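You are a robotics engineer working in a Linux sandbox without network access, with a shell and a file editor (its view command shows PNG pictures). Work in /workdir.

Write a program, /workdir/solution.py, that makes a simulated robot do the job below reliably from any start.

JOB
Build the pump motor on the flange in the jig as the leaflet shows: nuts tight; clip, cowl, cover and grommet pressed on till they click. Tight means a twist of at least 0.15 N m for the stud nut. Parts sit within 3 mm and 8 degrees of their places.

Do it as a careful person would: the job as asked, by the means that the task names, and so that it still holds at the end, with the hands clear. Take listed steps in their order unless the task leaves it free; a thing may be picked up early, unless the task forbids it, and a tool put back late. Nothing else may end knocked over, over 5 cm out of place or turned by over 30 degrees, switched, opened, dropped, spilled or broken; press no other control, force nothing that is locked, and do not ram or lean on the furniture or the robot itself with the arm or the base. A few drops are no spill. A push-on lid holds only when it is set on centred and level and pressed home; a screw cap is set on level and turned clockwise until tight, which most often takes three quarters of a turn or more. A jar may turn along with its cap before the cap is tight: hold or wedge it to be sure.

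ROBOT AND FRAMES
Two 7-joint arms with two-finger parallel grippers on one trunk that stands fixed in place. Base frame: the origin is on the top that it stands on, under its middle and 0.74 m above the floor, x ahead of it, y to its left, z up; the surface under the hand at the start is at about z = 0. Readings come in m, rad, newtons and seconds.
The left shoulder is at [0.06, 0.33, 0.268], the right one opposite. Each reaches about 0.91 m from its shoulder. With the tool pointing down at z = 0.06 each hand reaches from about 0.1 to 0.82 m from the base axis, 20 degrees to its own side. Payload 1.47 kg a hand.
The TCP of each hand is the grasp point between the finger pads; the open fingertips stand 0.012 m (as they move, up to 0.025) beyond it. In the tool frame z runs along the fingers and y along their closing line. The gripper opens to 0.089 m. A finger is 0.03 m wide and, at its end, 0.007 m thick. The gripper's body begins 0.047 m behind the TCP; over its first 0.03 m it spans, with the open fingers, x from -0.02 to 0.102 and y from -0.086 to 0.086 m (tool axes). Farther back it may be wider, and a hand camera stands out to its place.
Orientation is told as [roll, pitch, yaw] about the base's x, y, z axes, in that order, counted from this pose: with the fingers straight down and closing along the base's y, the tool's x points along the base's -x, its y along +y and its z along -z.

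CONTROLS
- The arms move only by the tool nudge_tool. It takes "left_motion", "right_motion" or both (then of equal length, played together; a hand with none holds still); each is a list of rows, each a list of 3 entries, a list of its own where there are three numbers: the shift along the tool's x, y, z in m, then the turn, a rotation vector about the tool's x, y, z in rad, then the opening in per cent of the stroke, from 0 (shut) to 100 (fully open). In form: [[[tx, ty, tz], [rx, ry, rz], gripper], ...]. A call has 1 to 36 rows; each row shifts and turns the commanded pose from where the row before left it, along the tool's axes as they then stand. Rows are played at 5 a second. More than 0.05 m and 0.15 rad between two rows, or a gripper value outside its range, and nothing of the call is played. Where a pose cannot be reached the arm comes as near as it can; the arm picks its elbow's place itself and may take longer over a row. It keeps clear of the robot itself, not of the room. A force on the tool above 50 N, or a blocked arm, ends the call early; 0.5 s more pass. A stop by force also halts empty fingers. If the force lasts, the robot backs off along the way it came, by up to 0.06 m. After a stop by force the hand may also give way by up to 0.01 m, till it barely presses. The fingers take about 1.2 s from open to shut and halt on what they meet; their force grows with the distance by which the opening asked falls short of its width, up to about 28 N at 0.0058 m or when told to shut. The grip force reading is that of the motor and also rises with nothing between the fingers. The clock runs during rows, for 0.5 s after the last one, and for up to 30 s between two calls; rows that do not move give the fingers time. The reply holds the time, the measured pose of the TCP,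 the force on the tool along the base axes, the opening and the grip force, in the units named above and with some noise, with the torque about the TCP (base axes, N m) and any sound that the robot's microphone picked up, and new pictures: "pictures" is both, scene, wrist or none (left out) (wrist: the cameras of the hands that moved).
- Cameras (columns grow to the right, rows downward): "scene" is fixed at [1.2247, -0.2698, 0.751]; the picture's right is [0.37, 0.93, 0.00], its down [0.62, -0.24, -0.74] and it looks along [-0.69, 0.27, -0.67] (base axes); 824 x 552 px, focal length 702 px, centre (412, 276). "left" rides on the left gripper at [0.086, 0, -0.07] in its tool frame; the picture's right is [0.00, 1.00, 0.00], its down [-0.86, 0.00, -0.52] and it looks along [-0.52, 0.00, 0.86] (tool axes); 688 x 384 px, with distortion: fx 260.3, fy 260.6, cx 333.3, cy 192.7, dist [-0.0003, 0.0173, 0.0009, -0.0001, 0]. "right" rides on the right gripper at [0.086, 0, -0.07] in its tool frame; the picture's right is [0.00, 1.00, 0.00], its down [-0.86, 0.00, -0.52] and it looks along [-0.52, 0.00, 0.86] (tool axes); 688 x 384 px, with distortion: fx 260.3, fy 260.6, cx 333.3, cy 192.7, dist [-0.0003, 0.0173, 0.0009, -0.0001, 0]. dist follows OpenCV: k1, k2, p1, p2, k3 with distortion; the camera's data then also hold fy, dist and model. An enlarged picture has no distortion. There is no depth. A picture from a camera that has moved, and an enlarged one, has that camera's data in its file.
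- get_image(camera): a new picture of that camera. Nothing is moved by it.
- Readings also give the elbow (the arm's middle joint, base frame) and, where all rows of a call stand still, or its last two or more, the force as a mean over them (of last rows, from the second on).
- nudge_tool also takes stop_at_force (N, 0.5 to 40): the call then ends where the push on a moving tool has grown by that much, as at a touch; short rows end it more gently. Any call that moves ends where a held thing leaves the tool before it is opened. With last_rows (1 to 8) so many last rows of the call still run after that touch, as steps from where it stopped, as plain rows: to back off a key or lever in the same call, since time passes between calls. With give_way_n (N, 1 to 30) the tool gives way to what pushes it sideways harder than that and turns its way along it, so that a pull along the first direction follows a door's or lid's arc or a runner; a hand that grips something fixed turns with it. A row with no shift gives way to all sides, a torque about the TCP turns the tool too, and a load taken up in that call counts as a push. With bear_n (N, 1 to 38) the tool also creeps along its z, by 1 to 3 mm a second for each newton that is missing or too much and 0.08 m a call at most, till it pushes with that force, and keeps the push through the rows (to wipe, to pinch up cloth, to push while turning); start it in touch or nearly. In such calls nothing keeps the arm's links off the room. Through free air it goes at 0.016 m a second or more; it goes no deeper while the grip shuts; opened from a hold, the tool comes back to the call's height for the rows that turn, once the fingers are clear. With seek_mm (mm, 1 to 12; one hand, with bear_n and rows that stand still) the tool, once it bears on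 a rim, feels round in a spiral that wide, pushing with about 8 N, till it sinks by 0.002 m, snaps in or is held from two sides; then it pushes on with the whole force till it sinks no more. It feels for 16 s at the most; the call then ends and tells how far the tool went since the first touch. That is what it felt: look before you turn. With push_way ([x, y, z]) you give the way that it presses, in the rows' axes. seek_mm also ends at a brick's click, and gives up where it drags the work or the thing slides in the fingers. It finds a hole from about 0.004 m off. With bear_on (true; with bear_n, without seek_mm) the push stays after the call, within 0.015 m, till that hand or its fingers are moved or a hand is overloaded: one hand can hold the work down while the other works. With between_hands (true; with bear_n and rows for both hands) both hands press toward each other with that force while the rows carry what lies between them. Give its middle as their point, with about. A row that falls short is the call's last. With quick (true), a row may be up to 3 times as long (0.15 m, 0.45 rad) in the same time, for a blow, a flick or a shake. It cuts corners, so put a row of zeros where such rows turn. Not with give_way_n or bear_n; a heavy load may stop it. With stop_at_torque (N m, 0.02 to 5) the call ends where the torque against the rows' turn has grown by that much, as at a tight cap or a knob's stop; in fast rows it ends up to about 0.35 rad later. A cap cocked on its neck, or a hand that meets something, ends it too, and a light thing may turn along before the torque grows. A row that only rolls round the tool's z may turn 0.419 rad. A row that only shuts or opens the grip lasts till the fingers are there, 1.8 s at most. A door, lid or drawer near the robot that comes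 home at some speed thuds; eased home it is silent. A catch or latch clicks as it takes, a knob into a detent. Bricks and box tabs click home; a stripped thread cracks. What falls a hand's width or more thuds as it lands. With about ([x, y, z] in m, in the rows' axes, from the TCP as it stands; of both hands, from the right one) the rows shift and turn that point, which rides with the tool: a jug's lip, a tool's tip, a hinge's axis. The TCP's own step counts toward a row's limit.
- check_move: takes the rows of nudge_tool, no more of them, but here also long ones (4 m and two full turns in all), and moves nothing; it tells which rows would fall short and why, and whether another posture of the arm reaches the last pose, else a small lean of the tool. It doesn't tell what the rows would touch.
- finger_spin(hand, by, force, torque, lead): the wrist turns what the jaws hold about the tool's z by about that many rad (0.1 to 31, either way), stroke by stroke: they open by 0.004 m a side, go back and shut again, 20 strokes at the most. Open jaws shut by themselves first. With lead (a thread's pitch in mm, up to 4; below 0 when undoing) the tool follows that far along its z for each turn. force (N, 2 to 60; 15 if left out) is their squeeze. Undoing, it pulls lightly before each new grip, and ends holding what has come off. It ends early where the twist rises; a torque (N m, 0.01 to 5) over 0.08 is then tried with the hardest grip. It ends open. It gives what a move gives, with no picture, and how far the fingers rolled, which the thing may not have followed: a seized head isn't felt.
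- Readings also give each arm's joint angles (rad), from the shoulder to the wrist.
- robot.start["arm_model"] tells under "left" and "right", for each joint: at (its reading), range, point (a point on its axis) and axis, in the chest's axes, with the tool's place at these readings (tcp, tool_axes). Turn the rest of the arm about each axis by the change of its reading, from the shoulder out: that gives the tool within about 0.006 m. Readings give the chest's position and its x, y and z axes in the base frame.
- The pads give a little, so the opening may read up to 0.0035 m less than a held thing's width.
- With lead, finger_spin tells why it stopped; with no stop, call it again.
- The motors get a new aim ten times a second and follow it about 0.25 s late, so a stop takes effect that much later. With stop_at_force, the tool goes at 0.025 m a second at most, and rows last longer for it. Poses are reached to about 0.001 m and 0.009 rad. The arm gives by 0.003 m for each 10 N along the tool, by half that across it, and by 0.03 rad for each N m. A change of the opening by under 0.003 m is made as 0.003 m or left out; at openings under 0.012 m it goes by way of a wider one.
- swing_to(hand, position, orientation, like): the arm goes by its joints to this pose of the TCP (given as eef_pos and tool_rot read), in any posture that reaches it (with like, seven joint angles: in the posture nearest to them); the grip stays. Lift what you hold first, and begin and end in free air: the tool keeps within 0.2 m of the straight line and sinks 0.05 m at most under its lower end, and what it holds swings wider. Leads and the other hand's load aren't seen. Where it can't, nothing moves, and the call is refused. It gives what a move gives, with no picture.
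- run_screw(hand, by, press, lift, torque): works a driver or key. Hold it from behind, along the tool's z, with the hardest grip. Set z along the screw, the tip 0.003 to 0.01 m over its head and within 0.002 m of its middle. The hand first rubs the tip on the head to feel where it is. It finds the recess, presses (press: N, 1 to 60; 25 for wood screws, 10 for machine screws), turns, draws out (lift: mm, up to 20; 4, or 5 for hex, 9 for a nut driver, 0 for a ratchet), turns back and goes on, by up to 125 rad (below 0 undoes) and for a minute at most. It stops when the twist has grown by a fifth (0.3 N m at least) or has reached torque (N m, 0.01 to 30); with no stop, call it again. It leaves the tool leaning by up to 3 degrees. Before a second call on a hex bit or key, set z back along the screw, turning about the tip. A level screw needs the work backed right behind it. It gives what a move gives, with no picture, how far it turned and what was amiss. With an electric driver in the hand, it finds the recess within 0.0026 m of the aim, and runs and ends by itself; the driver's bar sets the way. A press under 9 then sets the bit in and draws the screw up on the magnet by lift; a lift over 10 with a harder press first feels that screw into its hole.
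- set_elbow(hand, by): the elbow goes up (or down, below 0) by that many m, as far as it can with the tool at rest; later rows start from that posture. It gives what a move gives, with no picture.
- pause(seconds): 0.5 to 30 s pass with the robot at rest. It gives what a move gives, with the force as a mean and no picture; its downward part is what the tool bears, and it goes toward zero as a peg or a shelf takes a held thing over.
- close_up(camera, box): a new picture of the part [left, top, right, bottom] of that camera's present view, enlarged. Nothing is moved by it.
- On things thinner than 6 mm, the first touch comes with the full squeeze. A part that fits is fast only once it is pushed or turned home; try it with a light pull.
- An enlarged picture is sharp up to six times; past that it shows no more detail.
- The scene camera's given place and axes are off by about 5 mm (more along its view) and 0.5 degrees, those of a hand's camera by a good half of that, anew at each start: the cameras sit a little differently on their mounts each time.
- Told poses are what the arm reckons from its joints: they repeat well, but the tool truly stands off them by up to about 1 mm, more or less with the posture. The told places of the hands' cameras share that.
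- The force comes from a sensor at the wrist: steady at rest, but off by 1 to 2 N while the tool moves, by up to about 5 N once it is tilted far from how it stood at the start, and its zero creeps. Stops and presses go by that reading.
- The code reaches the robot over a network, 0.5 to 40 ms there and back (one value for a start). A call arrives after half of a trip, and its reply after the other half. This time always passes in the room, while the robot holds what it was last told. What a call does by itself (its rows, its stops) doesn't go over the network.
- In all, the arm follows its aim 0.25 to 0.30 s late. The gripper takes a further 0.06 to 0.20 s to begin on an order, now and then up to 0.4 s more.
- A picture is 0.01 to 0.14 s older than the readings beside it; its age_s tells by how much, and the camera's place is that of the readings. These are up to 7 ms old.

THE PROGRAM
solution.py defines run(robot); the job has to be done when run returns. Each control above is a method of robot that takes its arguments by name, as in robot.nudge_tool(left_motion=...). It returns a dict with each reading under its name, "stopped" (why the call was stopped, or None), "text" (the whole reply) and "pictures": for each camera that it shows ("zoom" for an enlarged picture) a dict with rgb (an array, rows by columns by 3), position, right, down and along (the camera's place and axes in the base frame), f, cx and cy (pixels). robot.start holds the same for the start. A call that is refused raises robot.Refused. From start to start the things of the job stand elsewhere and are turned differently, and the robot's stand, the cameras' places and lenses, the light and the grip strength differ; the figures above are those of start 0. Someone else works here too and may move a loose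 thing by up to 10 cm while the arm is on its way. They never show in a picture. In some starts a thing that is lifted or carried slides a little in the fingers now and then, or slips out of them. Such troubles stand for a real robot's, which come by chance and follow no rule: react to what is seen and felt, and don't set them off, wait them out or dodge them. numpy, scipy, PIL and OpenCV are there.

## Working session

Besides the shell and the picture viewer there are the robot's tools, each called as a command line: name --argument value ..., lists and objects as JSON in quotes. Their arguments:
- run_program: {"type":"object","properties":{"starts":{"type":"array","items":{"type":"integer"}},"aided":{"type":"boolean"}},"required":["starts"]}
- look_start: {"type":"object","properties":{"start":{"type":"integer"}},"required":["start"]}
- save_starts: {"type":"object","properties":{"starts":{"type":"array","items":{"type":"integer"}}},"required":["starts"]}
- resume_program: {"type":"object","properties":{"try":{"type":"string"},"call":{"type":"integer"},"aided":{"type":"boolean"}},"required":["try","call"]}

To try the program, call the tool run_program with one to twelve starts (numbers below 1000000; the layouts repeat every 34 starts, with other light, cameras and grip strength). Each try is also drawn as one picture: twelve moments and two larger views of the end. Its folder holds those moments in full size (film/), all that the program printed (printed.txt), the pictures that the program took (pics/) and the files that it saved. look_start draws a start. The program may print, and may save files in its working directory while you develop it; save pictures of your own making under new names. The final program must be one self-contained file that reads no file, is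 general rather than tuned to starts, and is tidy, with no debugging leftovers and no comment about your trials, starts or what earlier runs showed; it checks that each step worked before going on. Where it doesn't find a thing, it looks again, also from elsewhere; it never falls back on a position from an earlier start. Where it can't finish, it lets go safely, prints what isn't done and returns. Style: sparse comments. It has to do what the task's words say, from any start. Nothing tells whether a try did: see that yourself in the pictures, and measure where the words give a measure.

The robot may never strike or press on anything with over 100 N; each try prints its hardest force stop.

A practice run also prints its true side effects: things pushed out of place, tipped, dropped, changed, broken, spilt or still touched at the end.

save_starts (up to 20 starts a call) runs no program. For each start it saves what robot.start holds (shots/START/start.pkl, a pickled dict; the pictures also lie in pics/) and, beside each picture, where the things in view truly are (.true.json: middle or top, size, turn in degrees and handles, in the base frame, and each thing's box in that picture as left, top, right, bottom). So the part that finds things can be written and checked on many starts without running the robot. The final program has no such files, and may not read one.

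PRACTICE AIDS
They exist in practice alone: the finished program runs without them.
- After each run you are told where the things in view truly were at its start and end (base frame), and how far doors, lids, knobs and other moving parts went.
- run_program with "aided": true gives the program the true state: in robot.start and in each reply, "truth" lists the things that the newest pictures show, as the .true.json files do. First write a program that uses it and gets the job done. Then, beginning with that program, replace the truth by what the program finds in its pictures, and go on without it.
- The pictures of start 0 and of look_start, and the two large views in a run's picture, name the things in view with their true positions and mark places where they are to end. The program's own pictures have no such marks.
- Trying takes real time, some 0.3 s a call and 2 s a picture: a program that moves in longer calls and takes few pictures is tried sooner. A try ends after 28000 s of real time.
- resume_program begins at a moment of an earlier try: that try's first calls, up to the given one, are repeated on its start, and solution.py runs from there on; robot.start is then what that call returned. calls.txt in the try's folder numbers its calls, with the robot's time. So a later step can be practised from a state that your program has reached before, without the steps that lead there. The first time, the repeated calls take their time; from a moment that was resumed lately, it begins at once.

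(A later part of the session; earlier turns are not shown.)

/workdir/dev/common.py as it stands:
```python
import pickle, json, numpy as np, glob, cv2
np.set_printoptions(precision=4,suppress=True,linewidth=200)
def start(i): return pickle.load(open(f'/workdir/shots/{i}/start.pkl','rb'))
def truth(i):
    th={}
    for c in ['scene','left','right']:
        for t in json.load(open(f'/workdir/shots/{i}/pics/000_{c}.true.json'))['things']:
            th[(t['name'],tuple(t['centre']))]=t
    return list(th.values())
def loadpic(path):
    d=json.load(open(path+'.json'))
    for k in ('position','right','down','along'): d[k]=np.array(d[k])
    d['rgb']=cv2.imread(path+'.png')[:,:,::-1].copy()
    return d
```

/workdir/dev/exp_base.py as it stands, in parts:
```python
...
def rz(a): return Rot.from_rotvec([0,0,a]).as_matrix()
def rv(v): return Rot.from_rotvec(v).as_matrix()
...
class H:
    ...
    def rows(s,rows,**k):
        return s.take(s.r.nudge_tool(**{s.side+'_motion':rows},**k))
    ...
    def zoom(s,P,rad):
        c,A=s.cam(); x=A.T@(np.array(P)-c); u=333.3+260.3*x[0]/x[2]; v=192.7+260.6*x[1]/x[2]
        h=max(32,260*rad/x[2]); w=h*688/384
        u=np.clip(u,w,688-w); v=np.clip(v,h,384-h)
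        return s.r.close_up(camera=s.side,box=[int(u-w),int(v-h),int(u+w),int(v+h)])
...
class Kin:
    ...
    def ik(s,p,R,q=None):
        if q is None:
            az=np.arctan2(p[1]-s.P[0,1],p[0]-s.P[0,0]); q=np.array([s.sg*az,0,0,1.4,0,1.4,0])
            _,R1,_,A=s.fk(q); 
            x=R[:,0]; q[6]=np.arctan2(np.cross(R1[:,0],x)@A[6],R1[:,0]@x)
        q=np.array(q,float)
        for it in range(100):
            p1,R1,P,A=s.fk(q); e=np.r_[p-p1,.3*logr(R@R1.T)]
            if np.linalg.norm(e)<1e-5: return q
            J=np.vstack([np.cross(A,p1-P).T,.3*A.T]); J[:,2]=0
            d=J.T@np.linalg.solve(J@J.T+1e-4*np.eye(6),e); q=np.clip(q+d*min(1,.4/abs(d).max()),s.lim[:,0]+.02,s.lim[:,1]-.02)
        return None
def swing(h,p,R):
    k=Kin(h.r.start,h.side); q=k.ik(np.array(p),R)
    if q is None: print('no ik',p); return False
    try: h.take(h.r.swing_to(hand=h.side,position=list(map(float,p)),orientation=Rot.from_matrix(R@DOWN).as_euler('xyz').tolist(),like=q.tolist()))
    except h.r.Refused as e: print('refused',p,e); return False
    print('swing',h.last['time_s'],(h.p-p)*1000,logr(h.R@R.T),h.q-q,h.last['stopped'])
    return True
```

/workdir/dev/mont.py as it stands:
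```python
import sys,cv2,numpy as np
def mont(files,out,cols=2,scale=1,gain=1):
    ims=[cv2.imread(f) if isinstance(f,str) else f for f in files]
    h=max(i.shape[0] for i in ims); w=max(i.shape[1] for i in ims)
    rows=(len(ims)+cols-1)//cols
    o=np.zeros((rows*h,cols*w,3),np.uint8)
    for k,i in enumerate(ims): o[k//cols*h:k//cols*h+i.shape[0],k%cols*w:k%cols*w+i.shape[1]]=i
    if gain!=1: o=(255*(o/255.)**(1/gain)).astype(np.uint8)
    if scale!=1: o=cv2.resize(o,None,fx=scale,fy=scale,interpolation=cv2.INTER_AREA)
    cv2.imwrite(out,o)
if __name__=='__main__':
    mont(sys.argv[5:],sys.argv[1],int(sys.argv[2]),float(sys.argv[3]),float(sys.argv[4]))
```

View /workdir/pics/a.png

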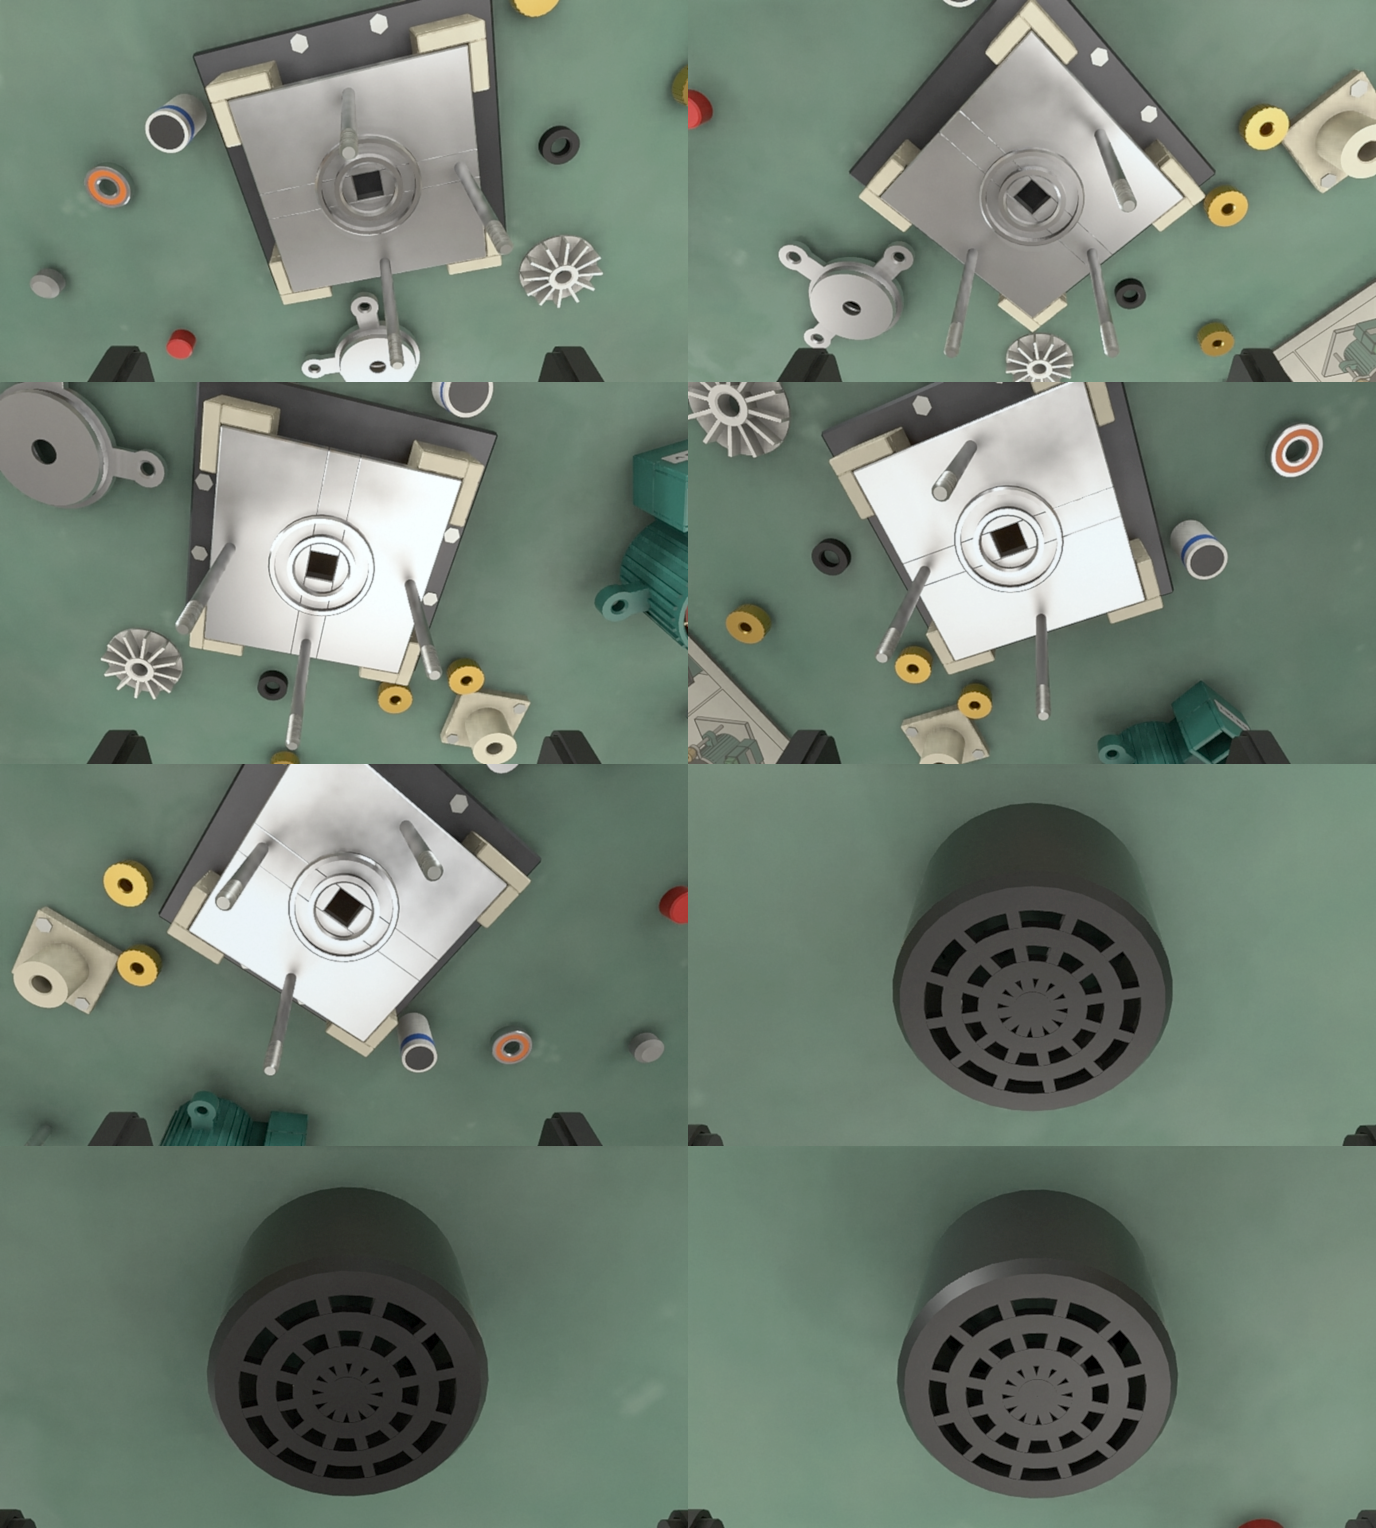

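```bash
cd /workdir; f=($(ls runs/006_start4/pics/*zoom.png)); python3 dev/mont.py pics/a.png 2 1 1.4 ${f[8]} ${f[10]} ${f[12]} ${f[17]} ${f[14]} ${f[15]} ${f[26]} ${f[28]};  python3 dev/mont.py pics/b.png 2 1 1.4 ${f[@]:19:6}
```

```text
(no output)
```

View /workdir/pics/a.png

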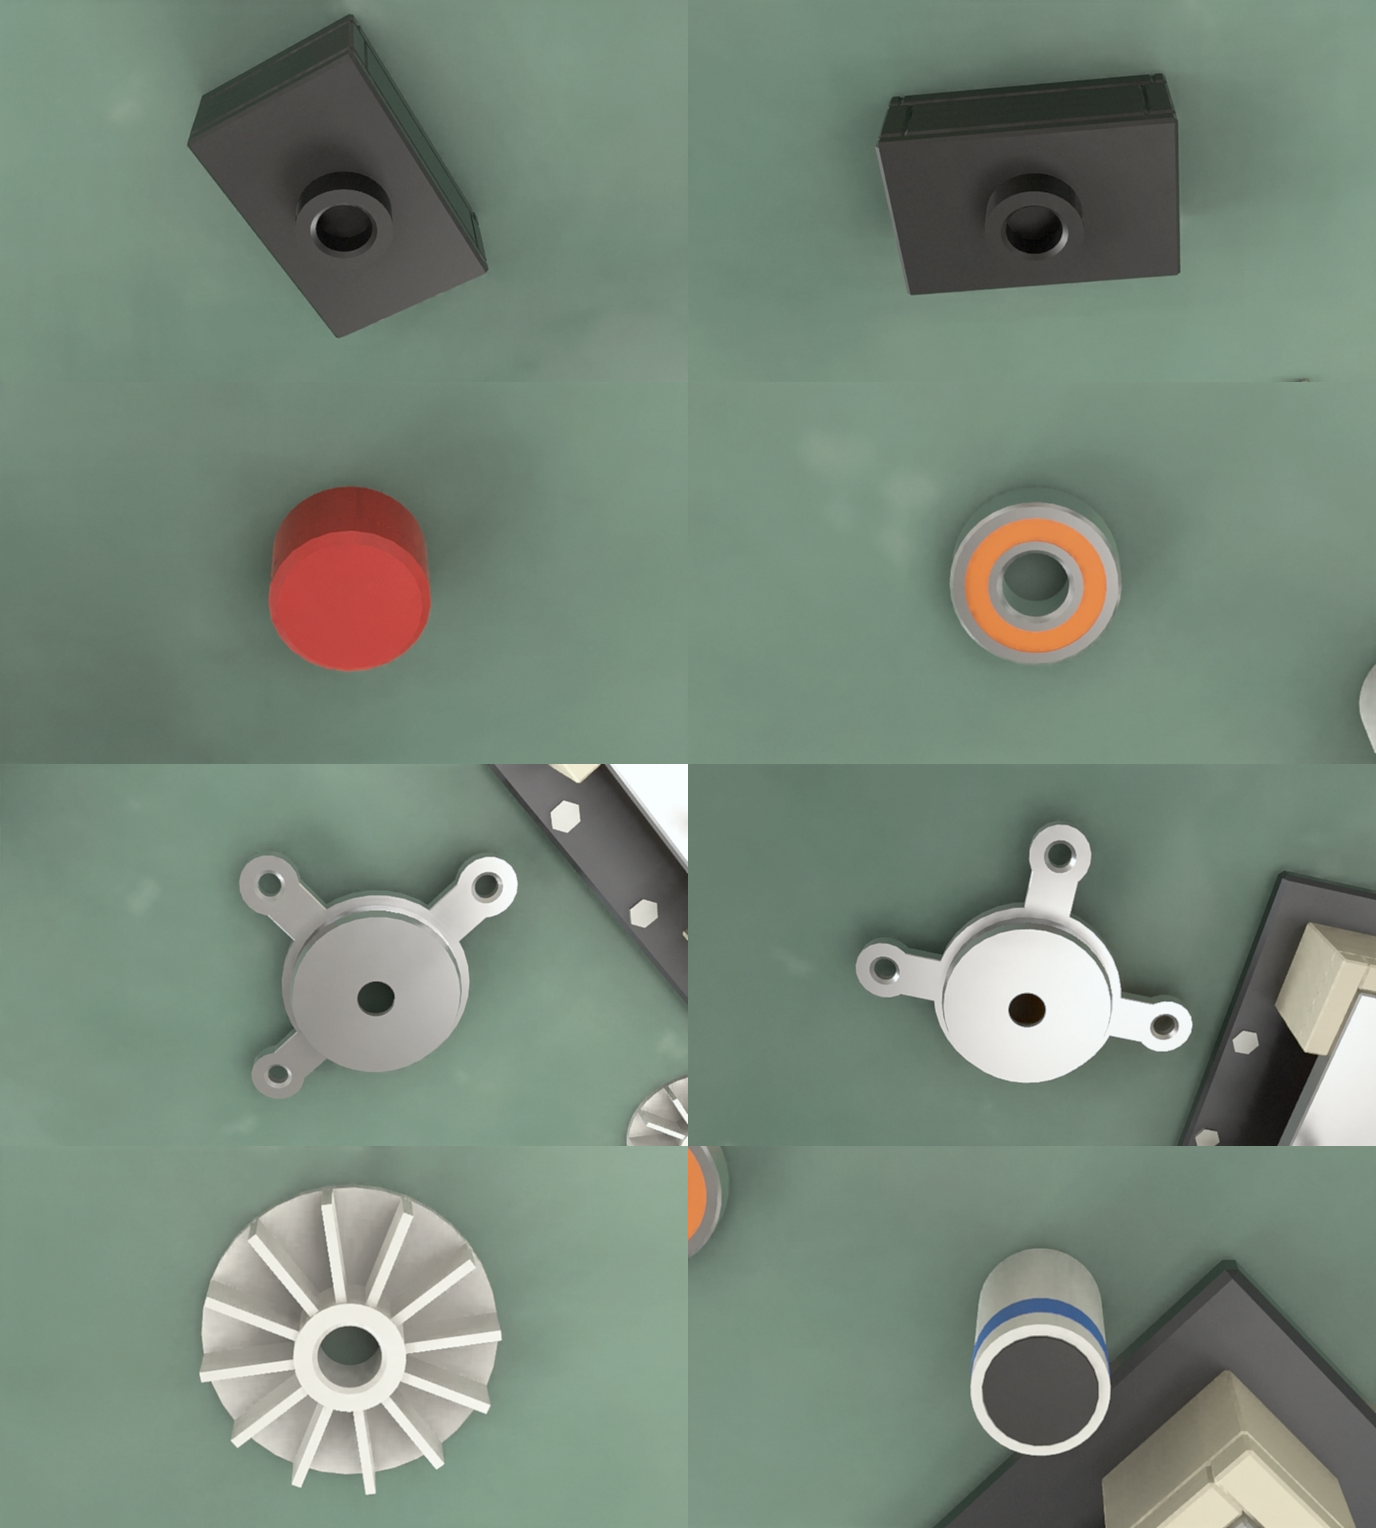

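View /workdir/pics/b.png

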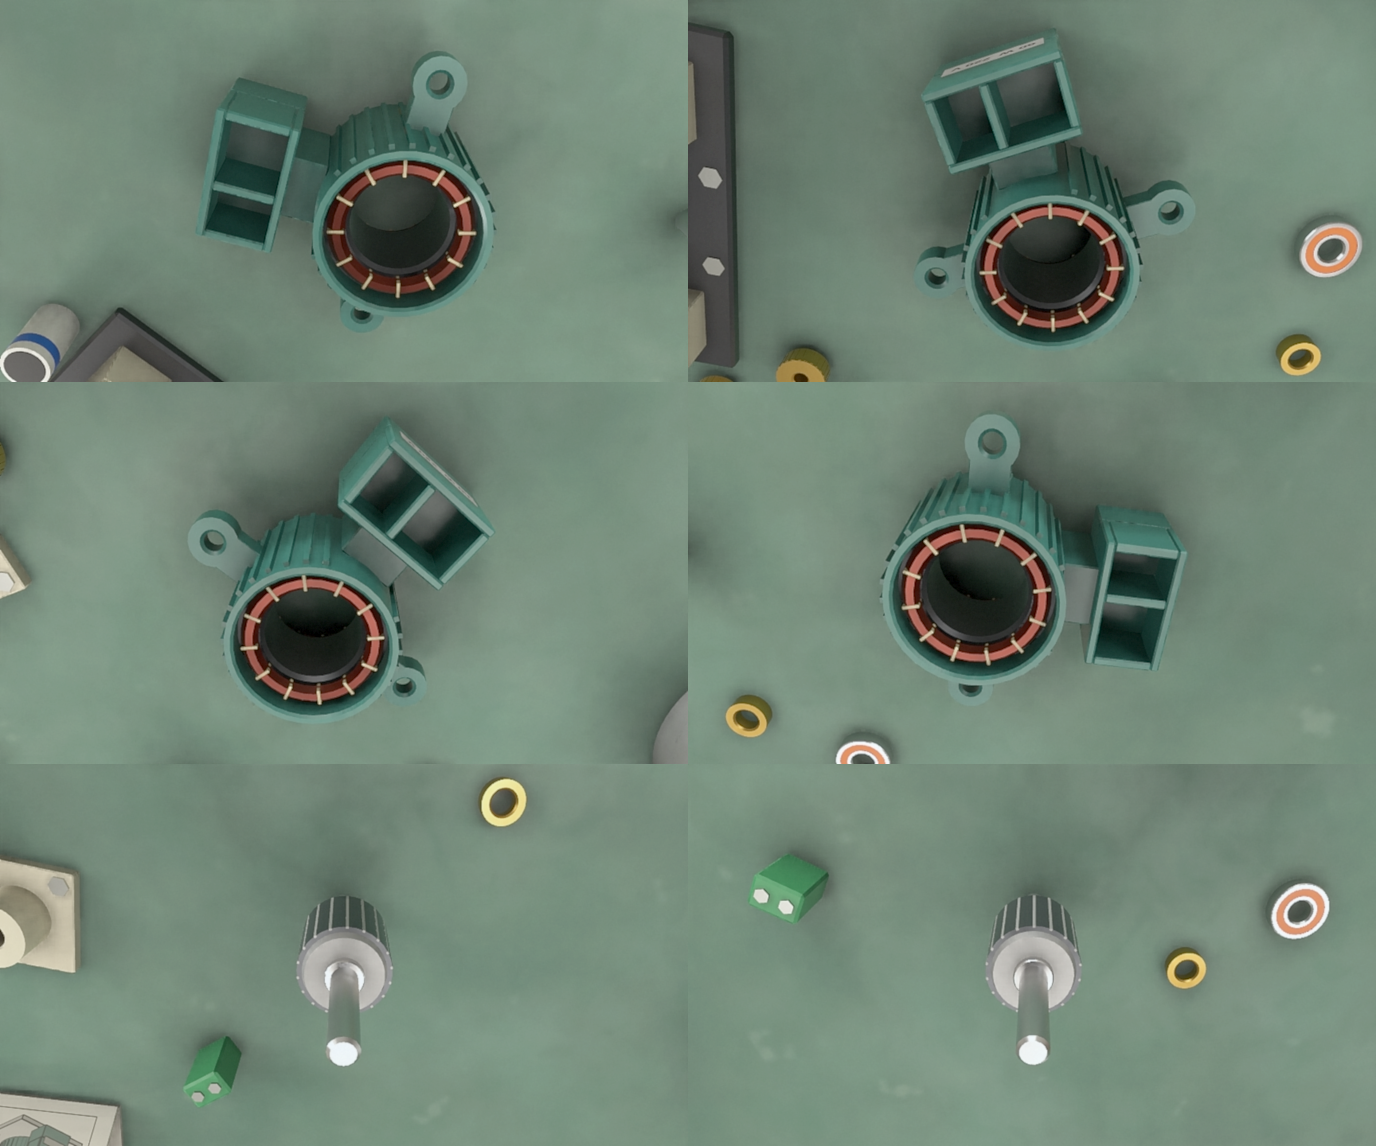

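```bash
cd /workdir; cat runs/006_start4/pics/026_zoom.json; echo; cat >> dev/common.py <<'EOF'
def ray(p,u,v):
    d=p['right']*(u-p['cx'])/p['f']+p['down']*(v-p['cy'])/p.get('fy',p['f'])+p['along']; return p['position'],d/np.linalg.norm(d)
def tri(obs):
    A=np.zeros((3,3));b=np.zeros(3)
    for p,u,v in obs:
        c,d=ray(p,u,v); M=np.eye(3)-np.outer(d,d); A+=M; b+=M@c
    return np.linalg.solve(A,b)
def onz(p,u,v,z=0):
    c,d=ray(p,u,v); return c+d*(z-c[2])/d[2]
def zooms(run): return [loadpic(f[:-4]) for f in sorted(glob.glob(f'/workdir/runs/{run}/pics/*zoom.png'))]
EOF
python3 - <<'EOF'
import sys; sys.path.insert(0,'dev')
from common import *
Z=zooms('006_start4')
pr=[((229,100),(344,30)),((469,45),(494,197)),((493,250),(344,317)),((297,290),(193,197)),((348,153),(441,204)),((505,247),(424,351)),((397,364),(264,351)),((368,185),(344,195)),((194,54),None),((209,75),(345,0))]
P=[tri([(Z[0],*a),(Z[1],*b)]) for a,b in pr if b]
for p in P: print(p)
for i in range(4): print(np.linalg.norm(P[i]-P[(i+1)%4]))
print(np.linalg.norm(P[4]-P[6]), np.degrees(np.arctan2(*(P[6]-P[4])[1::-1])))
EOF
```

```text
{"position": [0.3295, -0.0325, 0.2695], "right": [0.8431, 0.5376, 0.0008], "down": [0.4598, -0.7219, 0.5171], "along": [0.2787, -0.4357, -0.8559], "f": 486.0, "cx": 346.1, "cy": 258.5, "age_s": 0.079}
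[ 0.3127 -0.1057  0.0415]
[ 0.3907 -0.0287  0.04  ]
[ 0.4769 -0.1056  0.0277]
[ 0.3926 -0.1846  0.036 ]
[ 0.3565 -0.0739  0.1241]
[ 0.4215 -0.0736  0.1223]
[ 0.421  -0.1377  0.1231]
[ 0.3892 -0.1059  0.0416]
[ 0.3005 -0.1045  0.0313]
0.10962566231603814
0.11613213304548833
0.11585358821145438
0.11240685274412783
0.09077944017661713 -44.72068837035285
```

```bash
cd /workdir; mkdir -p src; cat > src/10_geom.py <<'EOF'
import cv2
import numpy as np
from scipy.spatial.transform import Rotation

MM = 0.001
DOWN = np.diag([-1.0, 1.0, -1.0])
UP = np.array([0.0, 0.0, 1.0])


# ---------------------------------------------------------------- geometry

def turn(vector):
    return cv2.Rodrigues(np.array(vector, float))[0]


def turn_vector(matrix):
    return Rotation.from_matrix(matrix).as_rotvec()


def frame(place=(0, 0, 0), axes=None):
    pose = np.eye(4)
    pose[:3, 3] = place
    if axes is not None:
        pose[:3, :3] = axes
    return pose


def level(x=0.0, y=0.0, z=0.0, yaw=0.0):
    return frame((x, y, z), turn((0, 0, yaw)))


def inverse(pose):
    return frame(-pose[:3, :3].T @ pose[:3, 3], pose[:3, :3].T)


def carry(pose, points):
    return np.asarray(points) @ pose[:3, :3].T + pose[:3, 3]


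def shifted(pose, by):
    return frame(pose[:3, 3] + by, pose[:3, :3])


def stepped(pose, step):
    """The pose shifted along and turned about its own axes."""
    return pose @ frame(step[:3], turn(step[3:]))


def yaw_of(pose):
    return np.arctan2(pose[1, 0] - pose[0, 1], pose[0, 0] + pose[1, 1])


def lean_of(pose):
    return np.arccos(np.clip(pose[2, 2], -1, 1))


def wrap(angle, period=2 * np.pi):
    return (angle + period / 2) % period - period / 2


def norm(vectors):
    return np.linalg.norm(vectors, axis=-1)


def unit(vectors):
    return vectors / np.maximum(norm(vectors), 1e-12)[..., None]


class Shape:
    """Tubes and boxes with the edges that show on them; sizes are given in mm."""

    def __init__(self):
        self.tubes, self.boxes, self.drums = [], [], []
        self.points, self.tangents = np.zeros((0, 3)), np.zeros((0, 3))

    def tube(self, outer, inner, low, high, colour=None, at=(0, 0)):
        self.tubes.append((np.array([*at, outer, inner, low, high]) * MM, colour))
        return self

    def box(self, x, y, z, colour=None):
        self.boxes.append((np.sort(np.array([x, y, z]).T, axis=0) * MM, colour))
        return self

    def edge(self, points, tangents):
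        self.points = np.vstack([self.points, points * MM])
        self.tangents = np.vstack([self.tangents, np.broadcast_to(tangents, points.shape)])
        return self

    def ring(self, radius, z, at=(0, 0), count=48):
        a = (np.arange(count) + 0.5) * 2 * np.pi / count
        points = np.c_[at[0] + radius * np.cos(a), at[1] + radius * np.sin(a), np.full(count, z)]
        return self.edge(points, np.c_[-np.sin(a), np.cos(a), 0 * a])

    def line(self, a, b, count=12):
        a, b = np.array(a, float), np.array(b, float)
        return self.edge(a + np.outer(np.linspace(0.08, 0.92, count), b - a), unit(b - a))

    def rectangle(self, x, y, z, count=12):
        corners = [(x[0], y[0], z), (x[1], y[0], z), (x[1], y[1], z), (x[0], y[1], z)]
        for i in range(4):
            self.line(corners[i - 1], corners[i], count)
        return self

    def drum(self, radius, low, high, at=(0, 0), count=8):
        """A cylinder whose two outlines move with the viewpoint."""
        self.drums.append((np.array(at) * MM, radius * MM, np.linspace(low, high, count + 2)[1:-1] * MM))
        return self

    def edges(self, eye):
        points, tangents = [self.points], [self.tangents]
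        for at, radius, heights in self.drums:
            way = eye[:2] - at
            spread = np.arccos(min(1.0, radius / max(norm(way), 1e-9)))
            for a in np.arctan2(way[1], way[0]) + np.array([spread, -spread]):
                foot = at + radius * np.array([np.cos(a), np.sin(a)])
                points.append(np.c_[np.tile(foot, (len(heights), 1)), heights])
                tangents.append(np.tile(UP, (len(heights), 1)))
        return np.vstack(points), np.vstack(tangents)

    def cast(self, eye, ways, slack=0.0):
        """For rays eye + t * way: t of the first hit on each solid, made smaller by slack."""
        ways = np.where(np.abs(ways) < 1e-12, 1e-12, ways)
        hits = []
        for (x, y, outer, inner, low, high), _ in self.tubes:
            ends = (np.array([[low + slack], [high - slack]]) - eye[2]) / ways[:, 2]
            off = eye[:2] - (x, y)
            square = (ways[:, :2] ** 2).sum(1)
            middle = -(ways[:, :2] @ off) / square
            miss = off @ off - middle ** 2 * square
            half = np.sqrt(np.maximum((outer - slack) ** 2 - miss, 0) / square)
            near, far = np.maximum(ends.min(0), middle - half), np.minimum(ends.max(0), middle + half)
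            if inner:
                half = np.sqrt(np.maximum((inner + slack) ** 2 - miss, 0) / square)
                near = np.where(np.abs(near - middle) < half, middle + half, near)
            hits.append(np.where((near < far) & (far > 0), near, np.inf))
        for corners, _ in self.boxes:
            a, b = (corners[0] + slack - eye) / ways, (corners[1] - slack - eye) / ways
            near, far = np.minimum(a, b).max(1), np.maximum(a, b).min(1)
            hits.append(np.where((near < far) & (far > 0), near, np.inf))
        return np.array(hits).reshape(-1, len(ways))

    def hides(self, pose, eye, points, slack):
        back = inverse(pose)
        eye = carry(back, eye)
        return (self.cast(eye, carry(back, points) - eye, slack) < 1).any(0)

    def distance(self, points):
        """Distance of points, in the shape's own frame, from its solids."""
        best = np.full(points.shape[:-1], np.inf)
        for (x, y, outer, inner, low, high), _ in self.tubes:
            r = np.hypot(points[..., 0] - x, points[..., 1] - y)
            across = np.maximum(r - outer, inner - r) if inner else r - outer
            along = np.maximum(low - points[..., 2], points[..., 2] - high)
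            gap = np.hypot(np.maximum(across, 0), np.maximum(along, 0)) + np.minimum(np.maximum(across, along), 0)
            best = np.minimum(best, gap)
        for corners, _ in self.boxes:
            out = np.maximum(corners[0] - points, points - corners[1])
            best = np.minimum(best, norm(np.maximum(out, 0)) + np.minimum(out.max(-1), 0))
        return best


EOF
cat > dev/shapefit.py <<'EOF'
import sys; sys.path.insert(0,'/workdir/dev')
from common import *
exec(open('/workdir/src/10_geom.py').read())
class V:
    def __init__(s,p,hand=0):
        s.rgb=p['rgb']; s.f=p['f']; s.c=np.array([p['cx'],p['cy']])-.5; s.hand=hand
        s.told=frame(p['position'],Rotation.from_matrix(np.c_[p['right'],p['down'],p['along']]).as_matrix())
        s.im=cv2.GaussianBlur(np.sqrt(s.rgb.astype(np.float32)/255),(0,0),.8); s.shift=np.zeros(2)
    def proj(s,P,cam):
        x=carry(inverse(cam),P); return x[:,:2]/x[:,2:]*s.f+s.c
def samp(im,uv):
    sh=uv.shape[:-1]; uv=uv.reshape(len(uv),-1,2).astype(np.float32)
    return cv2.remap(im,uv[...,0],uv[...,1],cv2.INTER_LINEAR,borderMode=cv2.BORDER_REPLICATE).reshape(*sh,-1)
def profile(v,uv,n,reach):
    s=np.arange(-reach-1,reach+1.01,.5); t=np.c_[-n[:,1],n[:,0]]
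    g=uv[:,None,None]+s[None,:,None,None]*n[:,None,None]+np.array([-2,0,2.])[None,None,:,None]*t[:,None,None]
    I=samp(v.im,g).mean(2); return s[1:-1],norm(I[:,2:]-I[:,:-2])
def find(v,uv,n,reach):
    s,g=profile(v,uv,n,reach)
    pk=(g[:,1:-1]>=g[:,:-2])&(g[:,1:-1]>g[:,2:])&(g[:,1:-1]>.006)
    sc=np.where(pk,np.sqrt(g[:,1:-1])*np.exp(-.5*(s[1:-1]/(reach*.6))**2),0); k=sc.argmax(1)+1; i=np.arange(len(k))
    a,b,c=g[i,k-1],g[i,k],g[i,k+1]
    return s[k]+.25*(a-c)/np.minimum(a-2*b+c,-1e-9),np.where(sc.max(1)>0,b,0)
def cam_of(v,P): return stepped(v.told,np.array([P.get(f'c{v.hand}_{i}',0) for i in range(6)])*np.array([MM,MM,MM,MM*5,MM*5,MM*5]))
def pose_of(P,n): return level(P[n+'.x']*MM,P[n+'.y']*MM,P.get(n+'.z',0)*MM,np.radians(P.get(n+'.a',0)))@frame(axes=turn(np.radians([P.get(n+'.rx',0),P.get(n+'.ry',0),0])))
def geom(v,n,fn,P):
    sh=fn(P); T=pose_of(P,n); cam=cam_of(v,P); p,t=sh.edges(carry(inverse(T),cam[:3,3]))
    return sh,T,cam,carry(T,p),t@T[:3,:3].T
def visible(v,n,fn,P):
    sh,T,cam,p,t=geom(v,n,fn,P); uv=v.proj(p,cam); d=unit(v.proj(p+1e-4*t,cam)-uv)
    ok=~sh.hides(T,cam[:3,3],p,.25*MM)&(uv>5).all(1)&(uv<np.array(v.rgb.shape[1::-1])-5).all(1)
    return ok,uv,np.c_[-d[:,1],d[:,0]]
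def coarse(v,n,fn,P,R=25):
    ok,uv,nn=visible(v,n,fn,P); uv,nn=uv[ok],nn[ok]
    im=cv2.GaussianBlur(v.im,(0,0),1); G=np.dstack([cv2.Sobel(im,-1,1,0)/8,cv2.Sobel(im,-1,0,1)/8])
    d=np.mgrid[-R:R+1,-R:R+1].reshape(2,-1).T; g=samp(G[...,:4].copy(),uv[:,None]+d[None]); g2=samp(G[...,2:].copy(),uv[:,None]+d[None])
    e=norm(g[...,:3]*nn[:,0,None,None]+g2[...,1:]*nn[:,1,None,None]); e=(e/(e+.01)).mean(0)
    return d[e.argmax()]
def fit(terms,P,free,reaches=(6,4,3,2,2),R=0,prior=None,verbose=True):
    P=dict(P); P0=dict(P); shifts=[coarse(*t,P,R) if R else np.zeros(2) for t in terms]
    for it,reach in enumerate(reaches):
        obs=[]
        for t,sf in zip(terms,shifts):
            ok,uv,nn=visible(*t,P); uv=uv[ok]+(sf if it==0 else 0); nn=nn[ok]
            s,g=find(t[0],uv,nn,reach); obs.append((ok,uv+s[:,None]*nn,nn,g/(g+.02)))
        def res(P,only=None):
            out=[]
            for k,(t,(ok,q,nn,w)) in enumerate(zip(terms,obs)):
                if only and (('.' in only and only.split('.')[0]!=t[1])): out.append(base[k]); continue
                _,_,cam,p,_=geom(*t,P); out.append(((t[0].proj(p[ok],cam)-q)*nn).sum(1))
            return out
        w0=np.concatenate([o[3] for o in obs]); base=res(P); r=np.concatenate(base)
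        J=np.array([(np.concatenate(res({**P,k:P.get(k,0)+.01},k))-r)/.01 for k in free]).T
        d=np.zeros(len(free)); dp=np.array([P.get(k,0)-P0.get(k,0) for k in free])
        for j in range(8):
            e=r+J@d; sc=max(reach/4,.6)*(4 if it==0 and j<2 else 1); w=w0/(1+(e/sc)**2)**2 if j else w0
            H=J.T@(J*w[:,None])+.05*np.eye(len(free)); d=np.linalg.solve(H,-J.T@(w*r)-.05*dp)
        for k,x in zip(free,d): P[k]=P.get(k,0)+x
    if verbose:
        sd=np.sqrt(np.diag(np.linalg.inv(H)))*.5
        print('rms',np.sqrt((w*e*e).sum()/w.sum()),'inl',(abs(e[w0>0])<1).mean()); print('  '.join(f'{k}={P[k]:.2f}'+(f'±{s:.1f}' if s>.15 else '') for k,s in zip(free,sd)))
    return P
def overlay(t,P,K=1):
    v=t[0]; ok,uv,nn=visible(*t,P); im=cv2.resize((255*(v.rgb[:,:,::-1]/255.)**.7).astype(np.uint8),None,fx=K,fy=K,interpolation=cv2.INTER_CUBIC)
    for q in uv[ok]: cv2.circle(im,tuple(int(x) for x in np.round(((q+.5)*K-.5)*16)),14,(255,0,255),-1,cv2.LINE_AA,4)
    return im
def rect(v,P,T,z,half,res=.2):
    g=np.mgrid[half:-half:-res,-half:half:res]; p=np.c_[g[1].ravel(),g[0].ravel(),np.full(g[0].size,z)]*MM
    uv=v.proj(carry(T,p),cam_of(v,P)).reshape(*g[0].shape,2)
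    im=samp(v.rgb,uv)[:,:,::-1]; im=(255*(im/255.)**.7).astype(np.uint8)
    for k in range(-int(half//10)*10,int(half)+1,10):
        c=int(round((k+half)/res)); im[::4,min(c,im.shape[1]-1)]=(255,0,255); im[min(c,im.shape[0]-1),::4]=(255,0,255)
    return im
from mont import mont
EOF
cat > dev/f1.py <<'EOF'
from shapefit import *
Z=[V(p) for p in zooms('006_start4')]
def jig(P):
    g=lambda k:P['jig.'+k]
    s=Shape().box((-g('w'),g('w')),(-g('w'),g('w')),(32,g('h'))).rectangle((-g('w'),g('w')),(-g('w'),g('w')),g('h'),20)
    s.rectangle((-g('sq'),g('sq')),(-g('sq'),g('sq')),g('h'),5)
    for at in ((g('s'),0),(-g('s'),0),(0,g('s'))):
        s.tube(g('sr'),0,40,125,at=at).drum(g('sr'),50,105,at,16)
    return s
def cowl(P):
    g=lambda k:P['cowl.'+k]
    return Shape().tube(g('r'),0,0,g('h1')).ring(g('r'),0,count=96).ring(g('r'),g('h1'),count=96).ring(g('r2'),46,count=96).drum(g('r'),0,44,count=20)
def cover(P):
    g=lambda k:P['cover.'+k]
    return Shape().box((-g('l'),g('l')),(-g('w'),g('w')),(0,g('h'))).rectangle((-g('l'),g('l')),(-g('w'),g('w')),g('h')).rectangle((-g('l0'),g('l0')),(-g('w0'),g('w0')),0)
def clip(P):
    g=lambda k:P['clip.'+k]
    return Shape().tube(g('r'),0,0,11).ring(g('r'),0).drum(g('r'),0,11).ring(g('r'),g('h1'))
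def brg(P):
    g=lambda k:P['brg.'+k]
    return Shape().ring(g('r1'),8).ring(g('r2'),8)
def shield(P):
    g=lambda k:P['shield.'+k]
    s=Shape().tube(g('r'),0,0,20).ring(g('r'),20,count=80).ring(g('ri'),20)
    return s
P={}
def put(n,**k): P.update({n+'.'+a:b for a,b in k.items()})
put('jig',x=389,y=-105.7,a=-45,w=55,h=40,sq=6,s=46,sr=3)
put('cowl',x=418,y=-379,r=30,h1=44,r2=28)
put('cover',x=614,y=-366,a=-56,l=25.5,w=16.5,h=19,l0=25.5,w0=16.5)
put('clip',x=353,y=-290,r=9,h1=11)
put('brg',x=271,y=-199,r1=10.5,r2=7)
terms=[(Z[i],'jig',jig) for i in range(5)]+[(Z[i],'cowl',cowl) for i in (5,6,7)]+[(Z[i],'cover',cover) for i in (8,9,10,11)]+[(Z[i],'clip',clip) for i in (12,13)]+[(Z[i],'brg',brg) for i in (17,18)]
cam=[f'c0_{i}' for i in range(6)]
P=fit(terms,P,cam+[k for k in P if k.split('.')[1] in 'xya'],R=30,reaches=(6,6,4))
P=fit(terms,P,[k for k in P if k!='cowl.r'],reaches=(6,6,4,3,3,2,2))
json.dump(P,open('/workdir/dev/p1.json','w'))
mont([overlay(terms[i],P) for i in (0,2,5,8,12,14)],'/workdir/pics/a.png')
EOF
cd dev; time python3 f1.py
```

```text
rms 0.5165901533316272 inl 0.6283333333333333
c0_0=-0.02±0.7  c0_1=-0.37  c0_2=-1.78  c0_3=0.86  c0_4=-0.04±0.9  c0_5=-1.59±1.5  jig.x=388.93  jig.y=-105.81  jig.a=-44.56±0.5  cowl.x=417.54  cowl.y=-378.55  cover.x=613.44  cover.y=-365.46  cover.a=-55.30±0.5  clip.x=352.58  clip.y=-289.66  brg.x=270.03  brg.y=-199.69
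rms 0.27729143477968726 inl 0.8549069373942471
jig.x=388.83  jig.y=-105.71  jig.a=-43.94±0.5  jig.w=54.94  jig.h=41.88  jig.sq=7.16  jig.s=46.18  jig.sr=2.80  cowl.x=417.54  cowl.y=-378.54  cowl.h1=43.06  cowl.r2=28.06  cover.x=613.63  cover.y=-365.43  cover.a=-54.70±0.5  cover.l=25.54  cover.w=16.20  cover.h=18.91  cover.l0=25.40  cover.w0=16.67  clip.x=352.00  clip.y=-289.95  clip.r=8.96  clip.h1=12.17  brg.x=270.43  brg.y=-199.45  brg.r1=10.72  brg.r2=7.26  c0_0=-0.95±0.8  c0_1=-1.38  c0_2=-2.00  c0_3=-0.31  c0_4=1.06±0.9  c0_5=-3.29±1.5
real	0m1.807s
user	0m2.238s
sys	0m0.235s
```

View /workdir/pics/a.png

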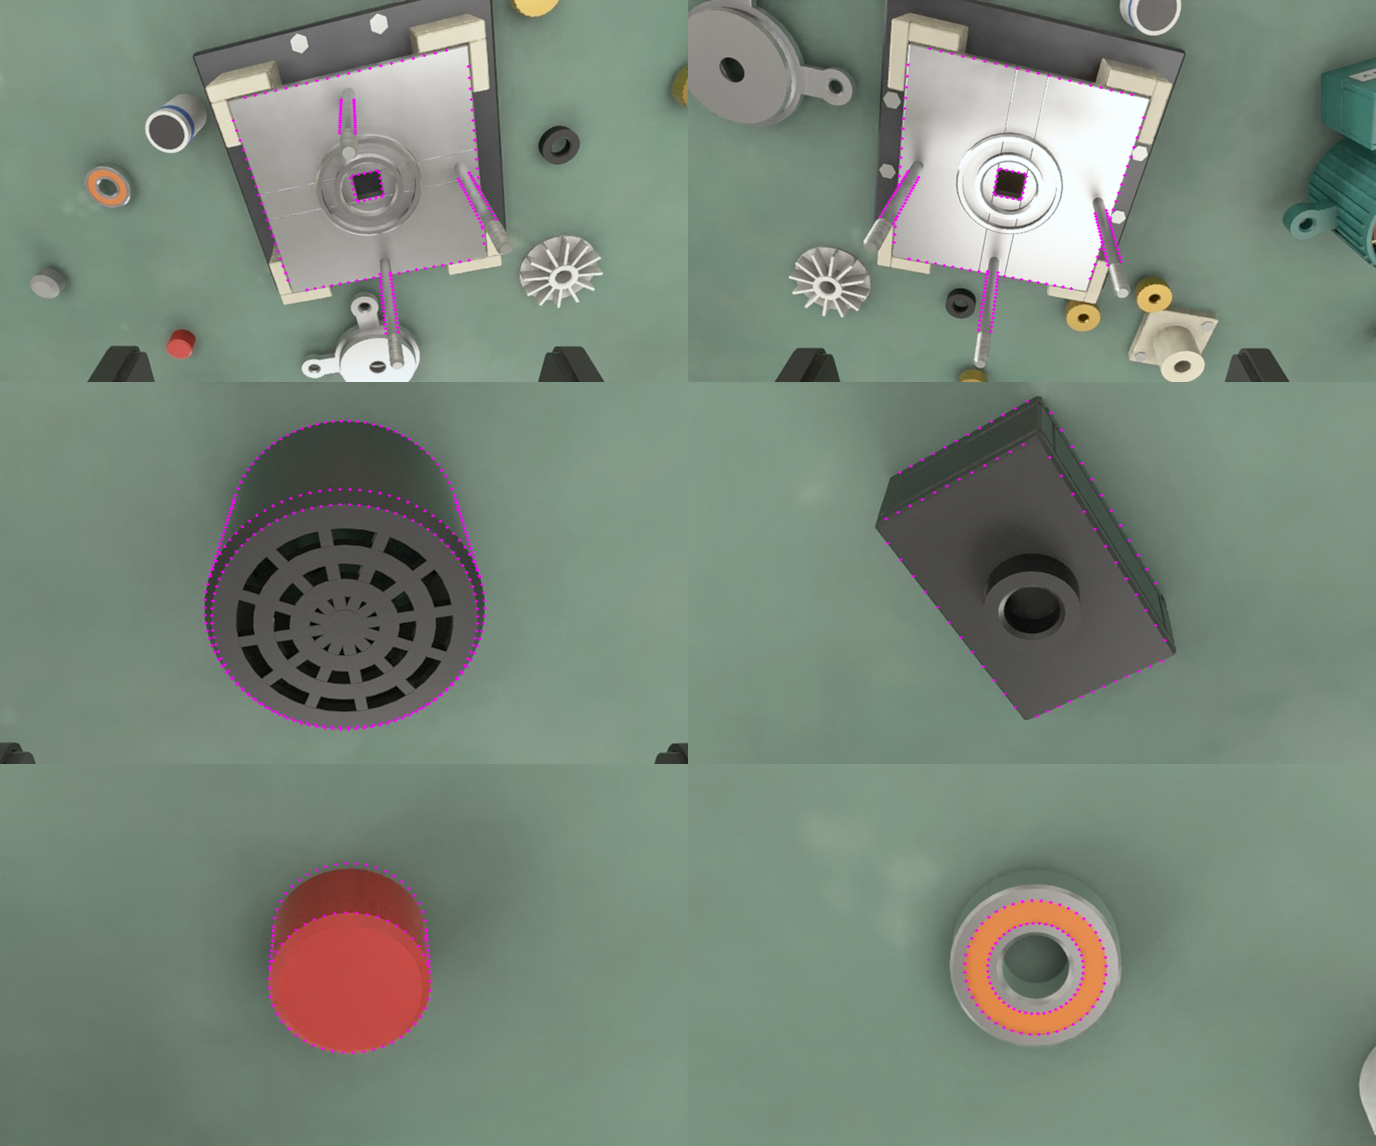

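```bash
cd /workdir; sed -i 's/q\[6\]=np.arctan2(np.cross(R1\[:,0\],x)@A\[6\],R1\[:,0\]@x)/q[6]=np.clip(np.arctan2(np.cross(R1[:,0],x)@A[6],R1[:,0]@x),-3,3)/' dev/exp_base.py
cat dev/exp_base.py > solution.py; cat >> solution.py <<'EOF'
def run(robot):
    h=H(robot,'right'); l=H(robot,'left')
    swing(l,[.25,.4,.42],DOWN)
    T={}
    for t in robot.start['truth']: T.setdefault(t['name'],[]).append((np.array(t['centre']),max(t['size'])*.6))
    T['jig']=[(np.array([.389,-.106,.06]),.1)]; T['seat']=[(np.array([.389,-.106,.044]),.03)]; T['stud']=[(np.array([.4215,-.0736,.115]),.02)]
    T['grommet']=[(np.array([.288,-.272,.006]),.012)]; T['stand']=[(np.array([.36,.062,.015]),.035)]
    def station(p,R,names):
        if swing(h,np.array(p),R):
            for n in names:
                for k,(c,r) in enumerate(T[n]):
                    cc,A=h.cam(); x=A.T@(c-cc)
                    if x[2]>0 and abs(x[0]/x[2])<1.1 and abs(x[1]/x[2])<.65:
                        h.zoom(c,r); print('PIC',n,k)
    A=['motor stator','motor rotor','bearing spacer','connector block','stud nut','motor bearing','stand']
    B=['jig','seat','stud','rear shield','dust seal','motor fan','motor capacitor','grommet','fan clip']
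    def tilt(yaw,t): return rz(yaw)@rv([0,-t,0])@DOWN
    station([.40,-.1,.22],tilt(2.3,.3),A+['grommet'])
    station([.22,-.1,.22],tilt(1.4,.3),A)
    station([.22,.07,.2],tilt(1.2,-.3),A)
    station([.3,.08,.19],tilt(2.5,0),A)
    station([.39,-.1,.17],tilt(1,-.54),B)
    station([.38,-.25,.17],tilt(1.5,.35),B)
    station([.27,-.15,.18],tilt(.3,.3),B)
    station([.52,-.17,.18],tilt(2.7,.3),B)
    station([.288,-.272,.08],tilt(1,0),['grommet','fan clip'])
    station([.288,-.272,.08],tilt(2.5,0),['grommet'])
    station([.4,-.3,.3],tilt(1.57,1.03),[])
    for yaw in (-1.57,-3.14):
        swing(l,[.4,0,.3],rz(yaw)@DOWN)
        for g in (100,20):
            l.rows([[[0,0,0],[0,0,0],g]]*2); h.zoom(np.array([.4,0,.39]),.13); print('PIC','grip',yaw,g,l.p,l.last['left_opening'])
        l.rows([[[0,0,0],[0,0,0],100]])
        robot.close_up(camera='right',box=[0,0,688,384]); print('PIC wide 0')
EOF
```

```text
(no output)
```

run_program --starts '[4]' --aided true

```text
start 4: the program ran to its end; ended at 52 s after 89 calls; force stops 0; side effects: none; picture: runs/007_start4/film.png
truly, at the start (base frame, m): motor bearing middle [0.271, -0.199, 0.004], turned -172.0 degrees; motor stator middle [0.219, -0.003, 0.03], turned -16.0 degrees; motor rotor middle [0.241, 0.141, 0.066], turned -146.0 degrees; motor bearing middle [0.131, 0.092, 0.004], turned 66.0 degrees; bearing spacer middle [0.162, 0.138, 0.004], turned -8.0 degrees; rear shield middle [0.466, -0.231, 0.01], turned 135.0 degrees; dust seal middle [0.475, -0.041, 0.004], turned 44.0 degrees; motor fan middle [0.536, -0.101, 0.006], turned 68.0 degrees; motor capacitor middle [0.292, -0.137, 0.019], turned -6.0 degrees; connector block middle [0.341, 0.173, 0.018], turned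 87.0 degrees; stud nut middle [0.409, 0.008, 0.007], turned -32.0 degrees; stud nut middle [0.511, 0.022, 0.007], turned -118.0 degrees; stud nut middle [0.362, 0.019, 0.007], turned -130.0 degrees; fan clip middle [0.353, -0.29, 0.006], turned -121.0 degrees; motor cowl middle [0.418, -0.379, 0.023], turned 73.0 degrees; box cover middle [0.614, -0.366, 0.013], turned -56.0 degrees
truly, at the end (base frame, m): motor bearing middle [0.271, -0.199, 0.004], turned -172.0 degrees; motor stator middle [0.219, -0.003, 0.03], turned -16.0 degrees; motor rotor middle [0.241, 0.141, 0.066], turned -146.0 degrees; motor bearing middle [0.131, 0.092, 0.004], turned 66.0 degrees; bearing spacer middle [0.162, 0.138, 0.004], turned -8.0 degrees; rear shield middle [0.466, -0.231, 0.01], turned 135.0 degrees; dust seal middle [0.475, -0.041, 0.004], turned 44.0 degrees; motor fan middle [0.536, -0.101, 0.006], turned 68.0 degrees; motor capacitor middle [0.292, -0.137, 0.019], turned -6.0 degrees; connector block middle [0.341, 0.173, 0.018], turned 87.0 degrees; stud nut middle [0.409, 0.008, 0.007], turned -32.0 degrees; stud nut middle [0.511, 0.022, 0.007], turned -118.0 degrees; stud nut middle [0.362, 0.019, 0.007], turned -130.0 degrees; fan clip middle [0.353, -0.29, 0.006], turned -121.0 degrees; motor cowl middle [0.418, -0.379, 0.023], turned 73.0 degrees; box cover middle [0.614, -0.366, 0.013], turned -56.0 degrees
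aring spacer 0
PIC connector block 0
PIC stud nut 0
PIC stud nut 1
PIC stud nut 2
PIC motor bearing 0
PIC motor bearing 1
PIC stand 0
swing 13.6 [-0.2  0.4 -0.2] [-0.0003 -0.0019  0.0044] [ 0.0029  0.0018  0.      0.0014  0.     -0.0043 -0.0027] None
PIC motor stator 0
PIC motor rotor 0
PIC bearing spacer 0
PIC connector block 0
PIC stud nut 0
PIC stud nut 1
PIC stud nut 2
PIC motor bearing 1
PIC stand 0
no ik [0.22 0.07 0.2 ]
swing 15.6 [-0.1  0.8 -0.1] [-0.0048  0.0036 -0.001 ] [-0.004   0.0075  0.005  -0.0073  0.0019  0.0072 -0.0006] None
PIC motor stator 0
PIC motor rotor 0
PIC bearing spacer 0
PIC connector block 0
PIC stud nut 2
PIC motor bearing 1
PIC stand 0
swing 17.7 [ 0.  -0.5  0.1] [ 0.0034 -0.0022 -0.    ] [-0.0023 -0.004   0.002   0.0047  0.0005 -0.005  -0.0006] None
PIC jig 0
PIC seat 0
PIC stud 0
PIC rear shield 0
PIC dust seal 0
PIC motor fan 0
PIC motor capacitor 0
PIC grommet 0
PIC fan clip 0
swing 20.2 [ 0.   0.  -0.1] [-0.0039  0.0022 -0.0003] [-0.0068  0.0027  0.009  -0.0016  0.0009  0.0009  0.0013] None
PIC jig 0
PIC seat 0
PIC stud 0
PIC rear shield 0
PIC dust seal 0
PIC motor fan 0
PIC motor capacitor 0
PIC grommet 0
swing 25.4 [-0.6  0.1  0.1] [0.0018 0.0037 0.0029] [ 0.0247 -0.0004 -0.03   -0.0007 -0.0278  0.0045  0.0162] None
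PIC jig 0
PIC seat 0
PIC stud 0
PIC rear shield 0
PIC dust seal 0
PIC motor fan 0
PIC motor capacitor 0
PIC grommet 0
PIC fan clip 0
swing 29.8 [-0.4  0.  -0.2] [ 0.0017 -0.0008 -0.0006] [ 0.0165 -0.0013 -0.017   0.0038  0.0055 -0.0016 -0.0059] None
PIC jig 0
PIC seat 0
PIC stud 0
PIC rear shield 0
PIC dust seal 0
PIC motor fan 0
PIC motor capacitor 0
PIC grommet 0
PIC fan clip 0
swing 32.5 [-0.2  0.1 -0.6] [0.0028 0.0006 0.    ] [-0.0093  0.0015  0.012   0.0015  0.0159 -0.0026 -0.0109] None
PIC grommet 0
PIC fan clip 0
swing 35.0 [ 0.1 -0.2 -0.4] [0.0012 0.0016 0.001 ] [-0.0077  0.0032  0.01   -0.0004  0.0099 -0.0005 -0.0092] None
PIC grommet 0
swing 36.9 [ 0.7 -0.5  0.1] [-0.002  -0.0026 -0.0003] [-0.0063 -0.0005  0.007   0.0001  0.0022 -0.0011 -0.0013] None
swing 39.6 [ 0.6  0.9 -0.2] [ 0.    -0.002  0.001] [-0.0638 -0.0003  0.061   0.002   0.     -0.0013 -0.0003] None
PIC grip -1.57 100 [ 0.4002 -0.0002  0.2998] 0.0887
PIC grip -1.57 20 [ 0.4002 -0.0002  0.2997] 0.0177
PIC wide 0
swing 47.6 [ 0.2 -0.2  0. ] [ 0.002 -0.002  0.   ] [-0.0747  0.0021  0.075  -0.0014 -0.002   0.0008  0.0009] None
PIC grip -3.14 100 [ 0.4002 -0.0002  0.3   ] 0.0887
PIC grip -3.14 20 [ 0.4002 -0.0002  0.2999] 0.018
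PIC wide 0
```

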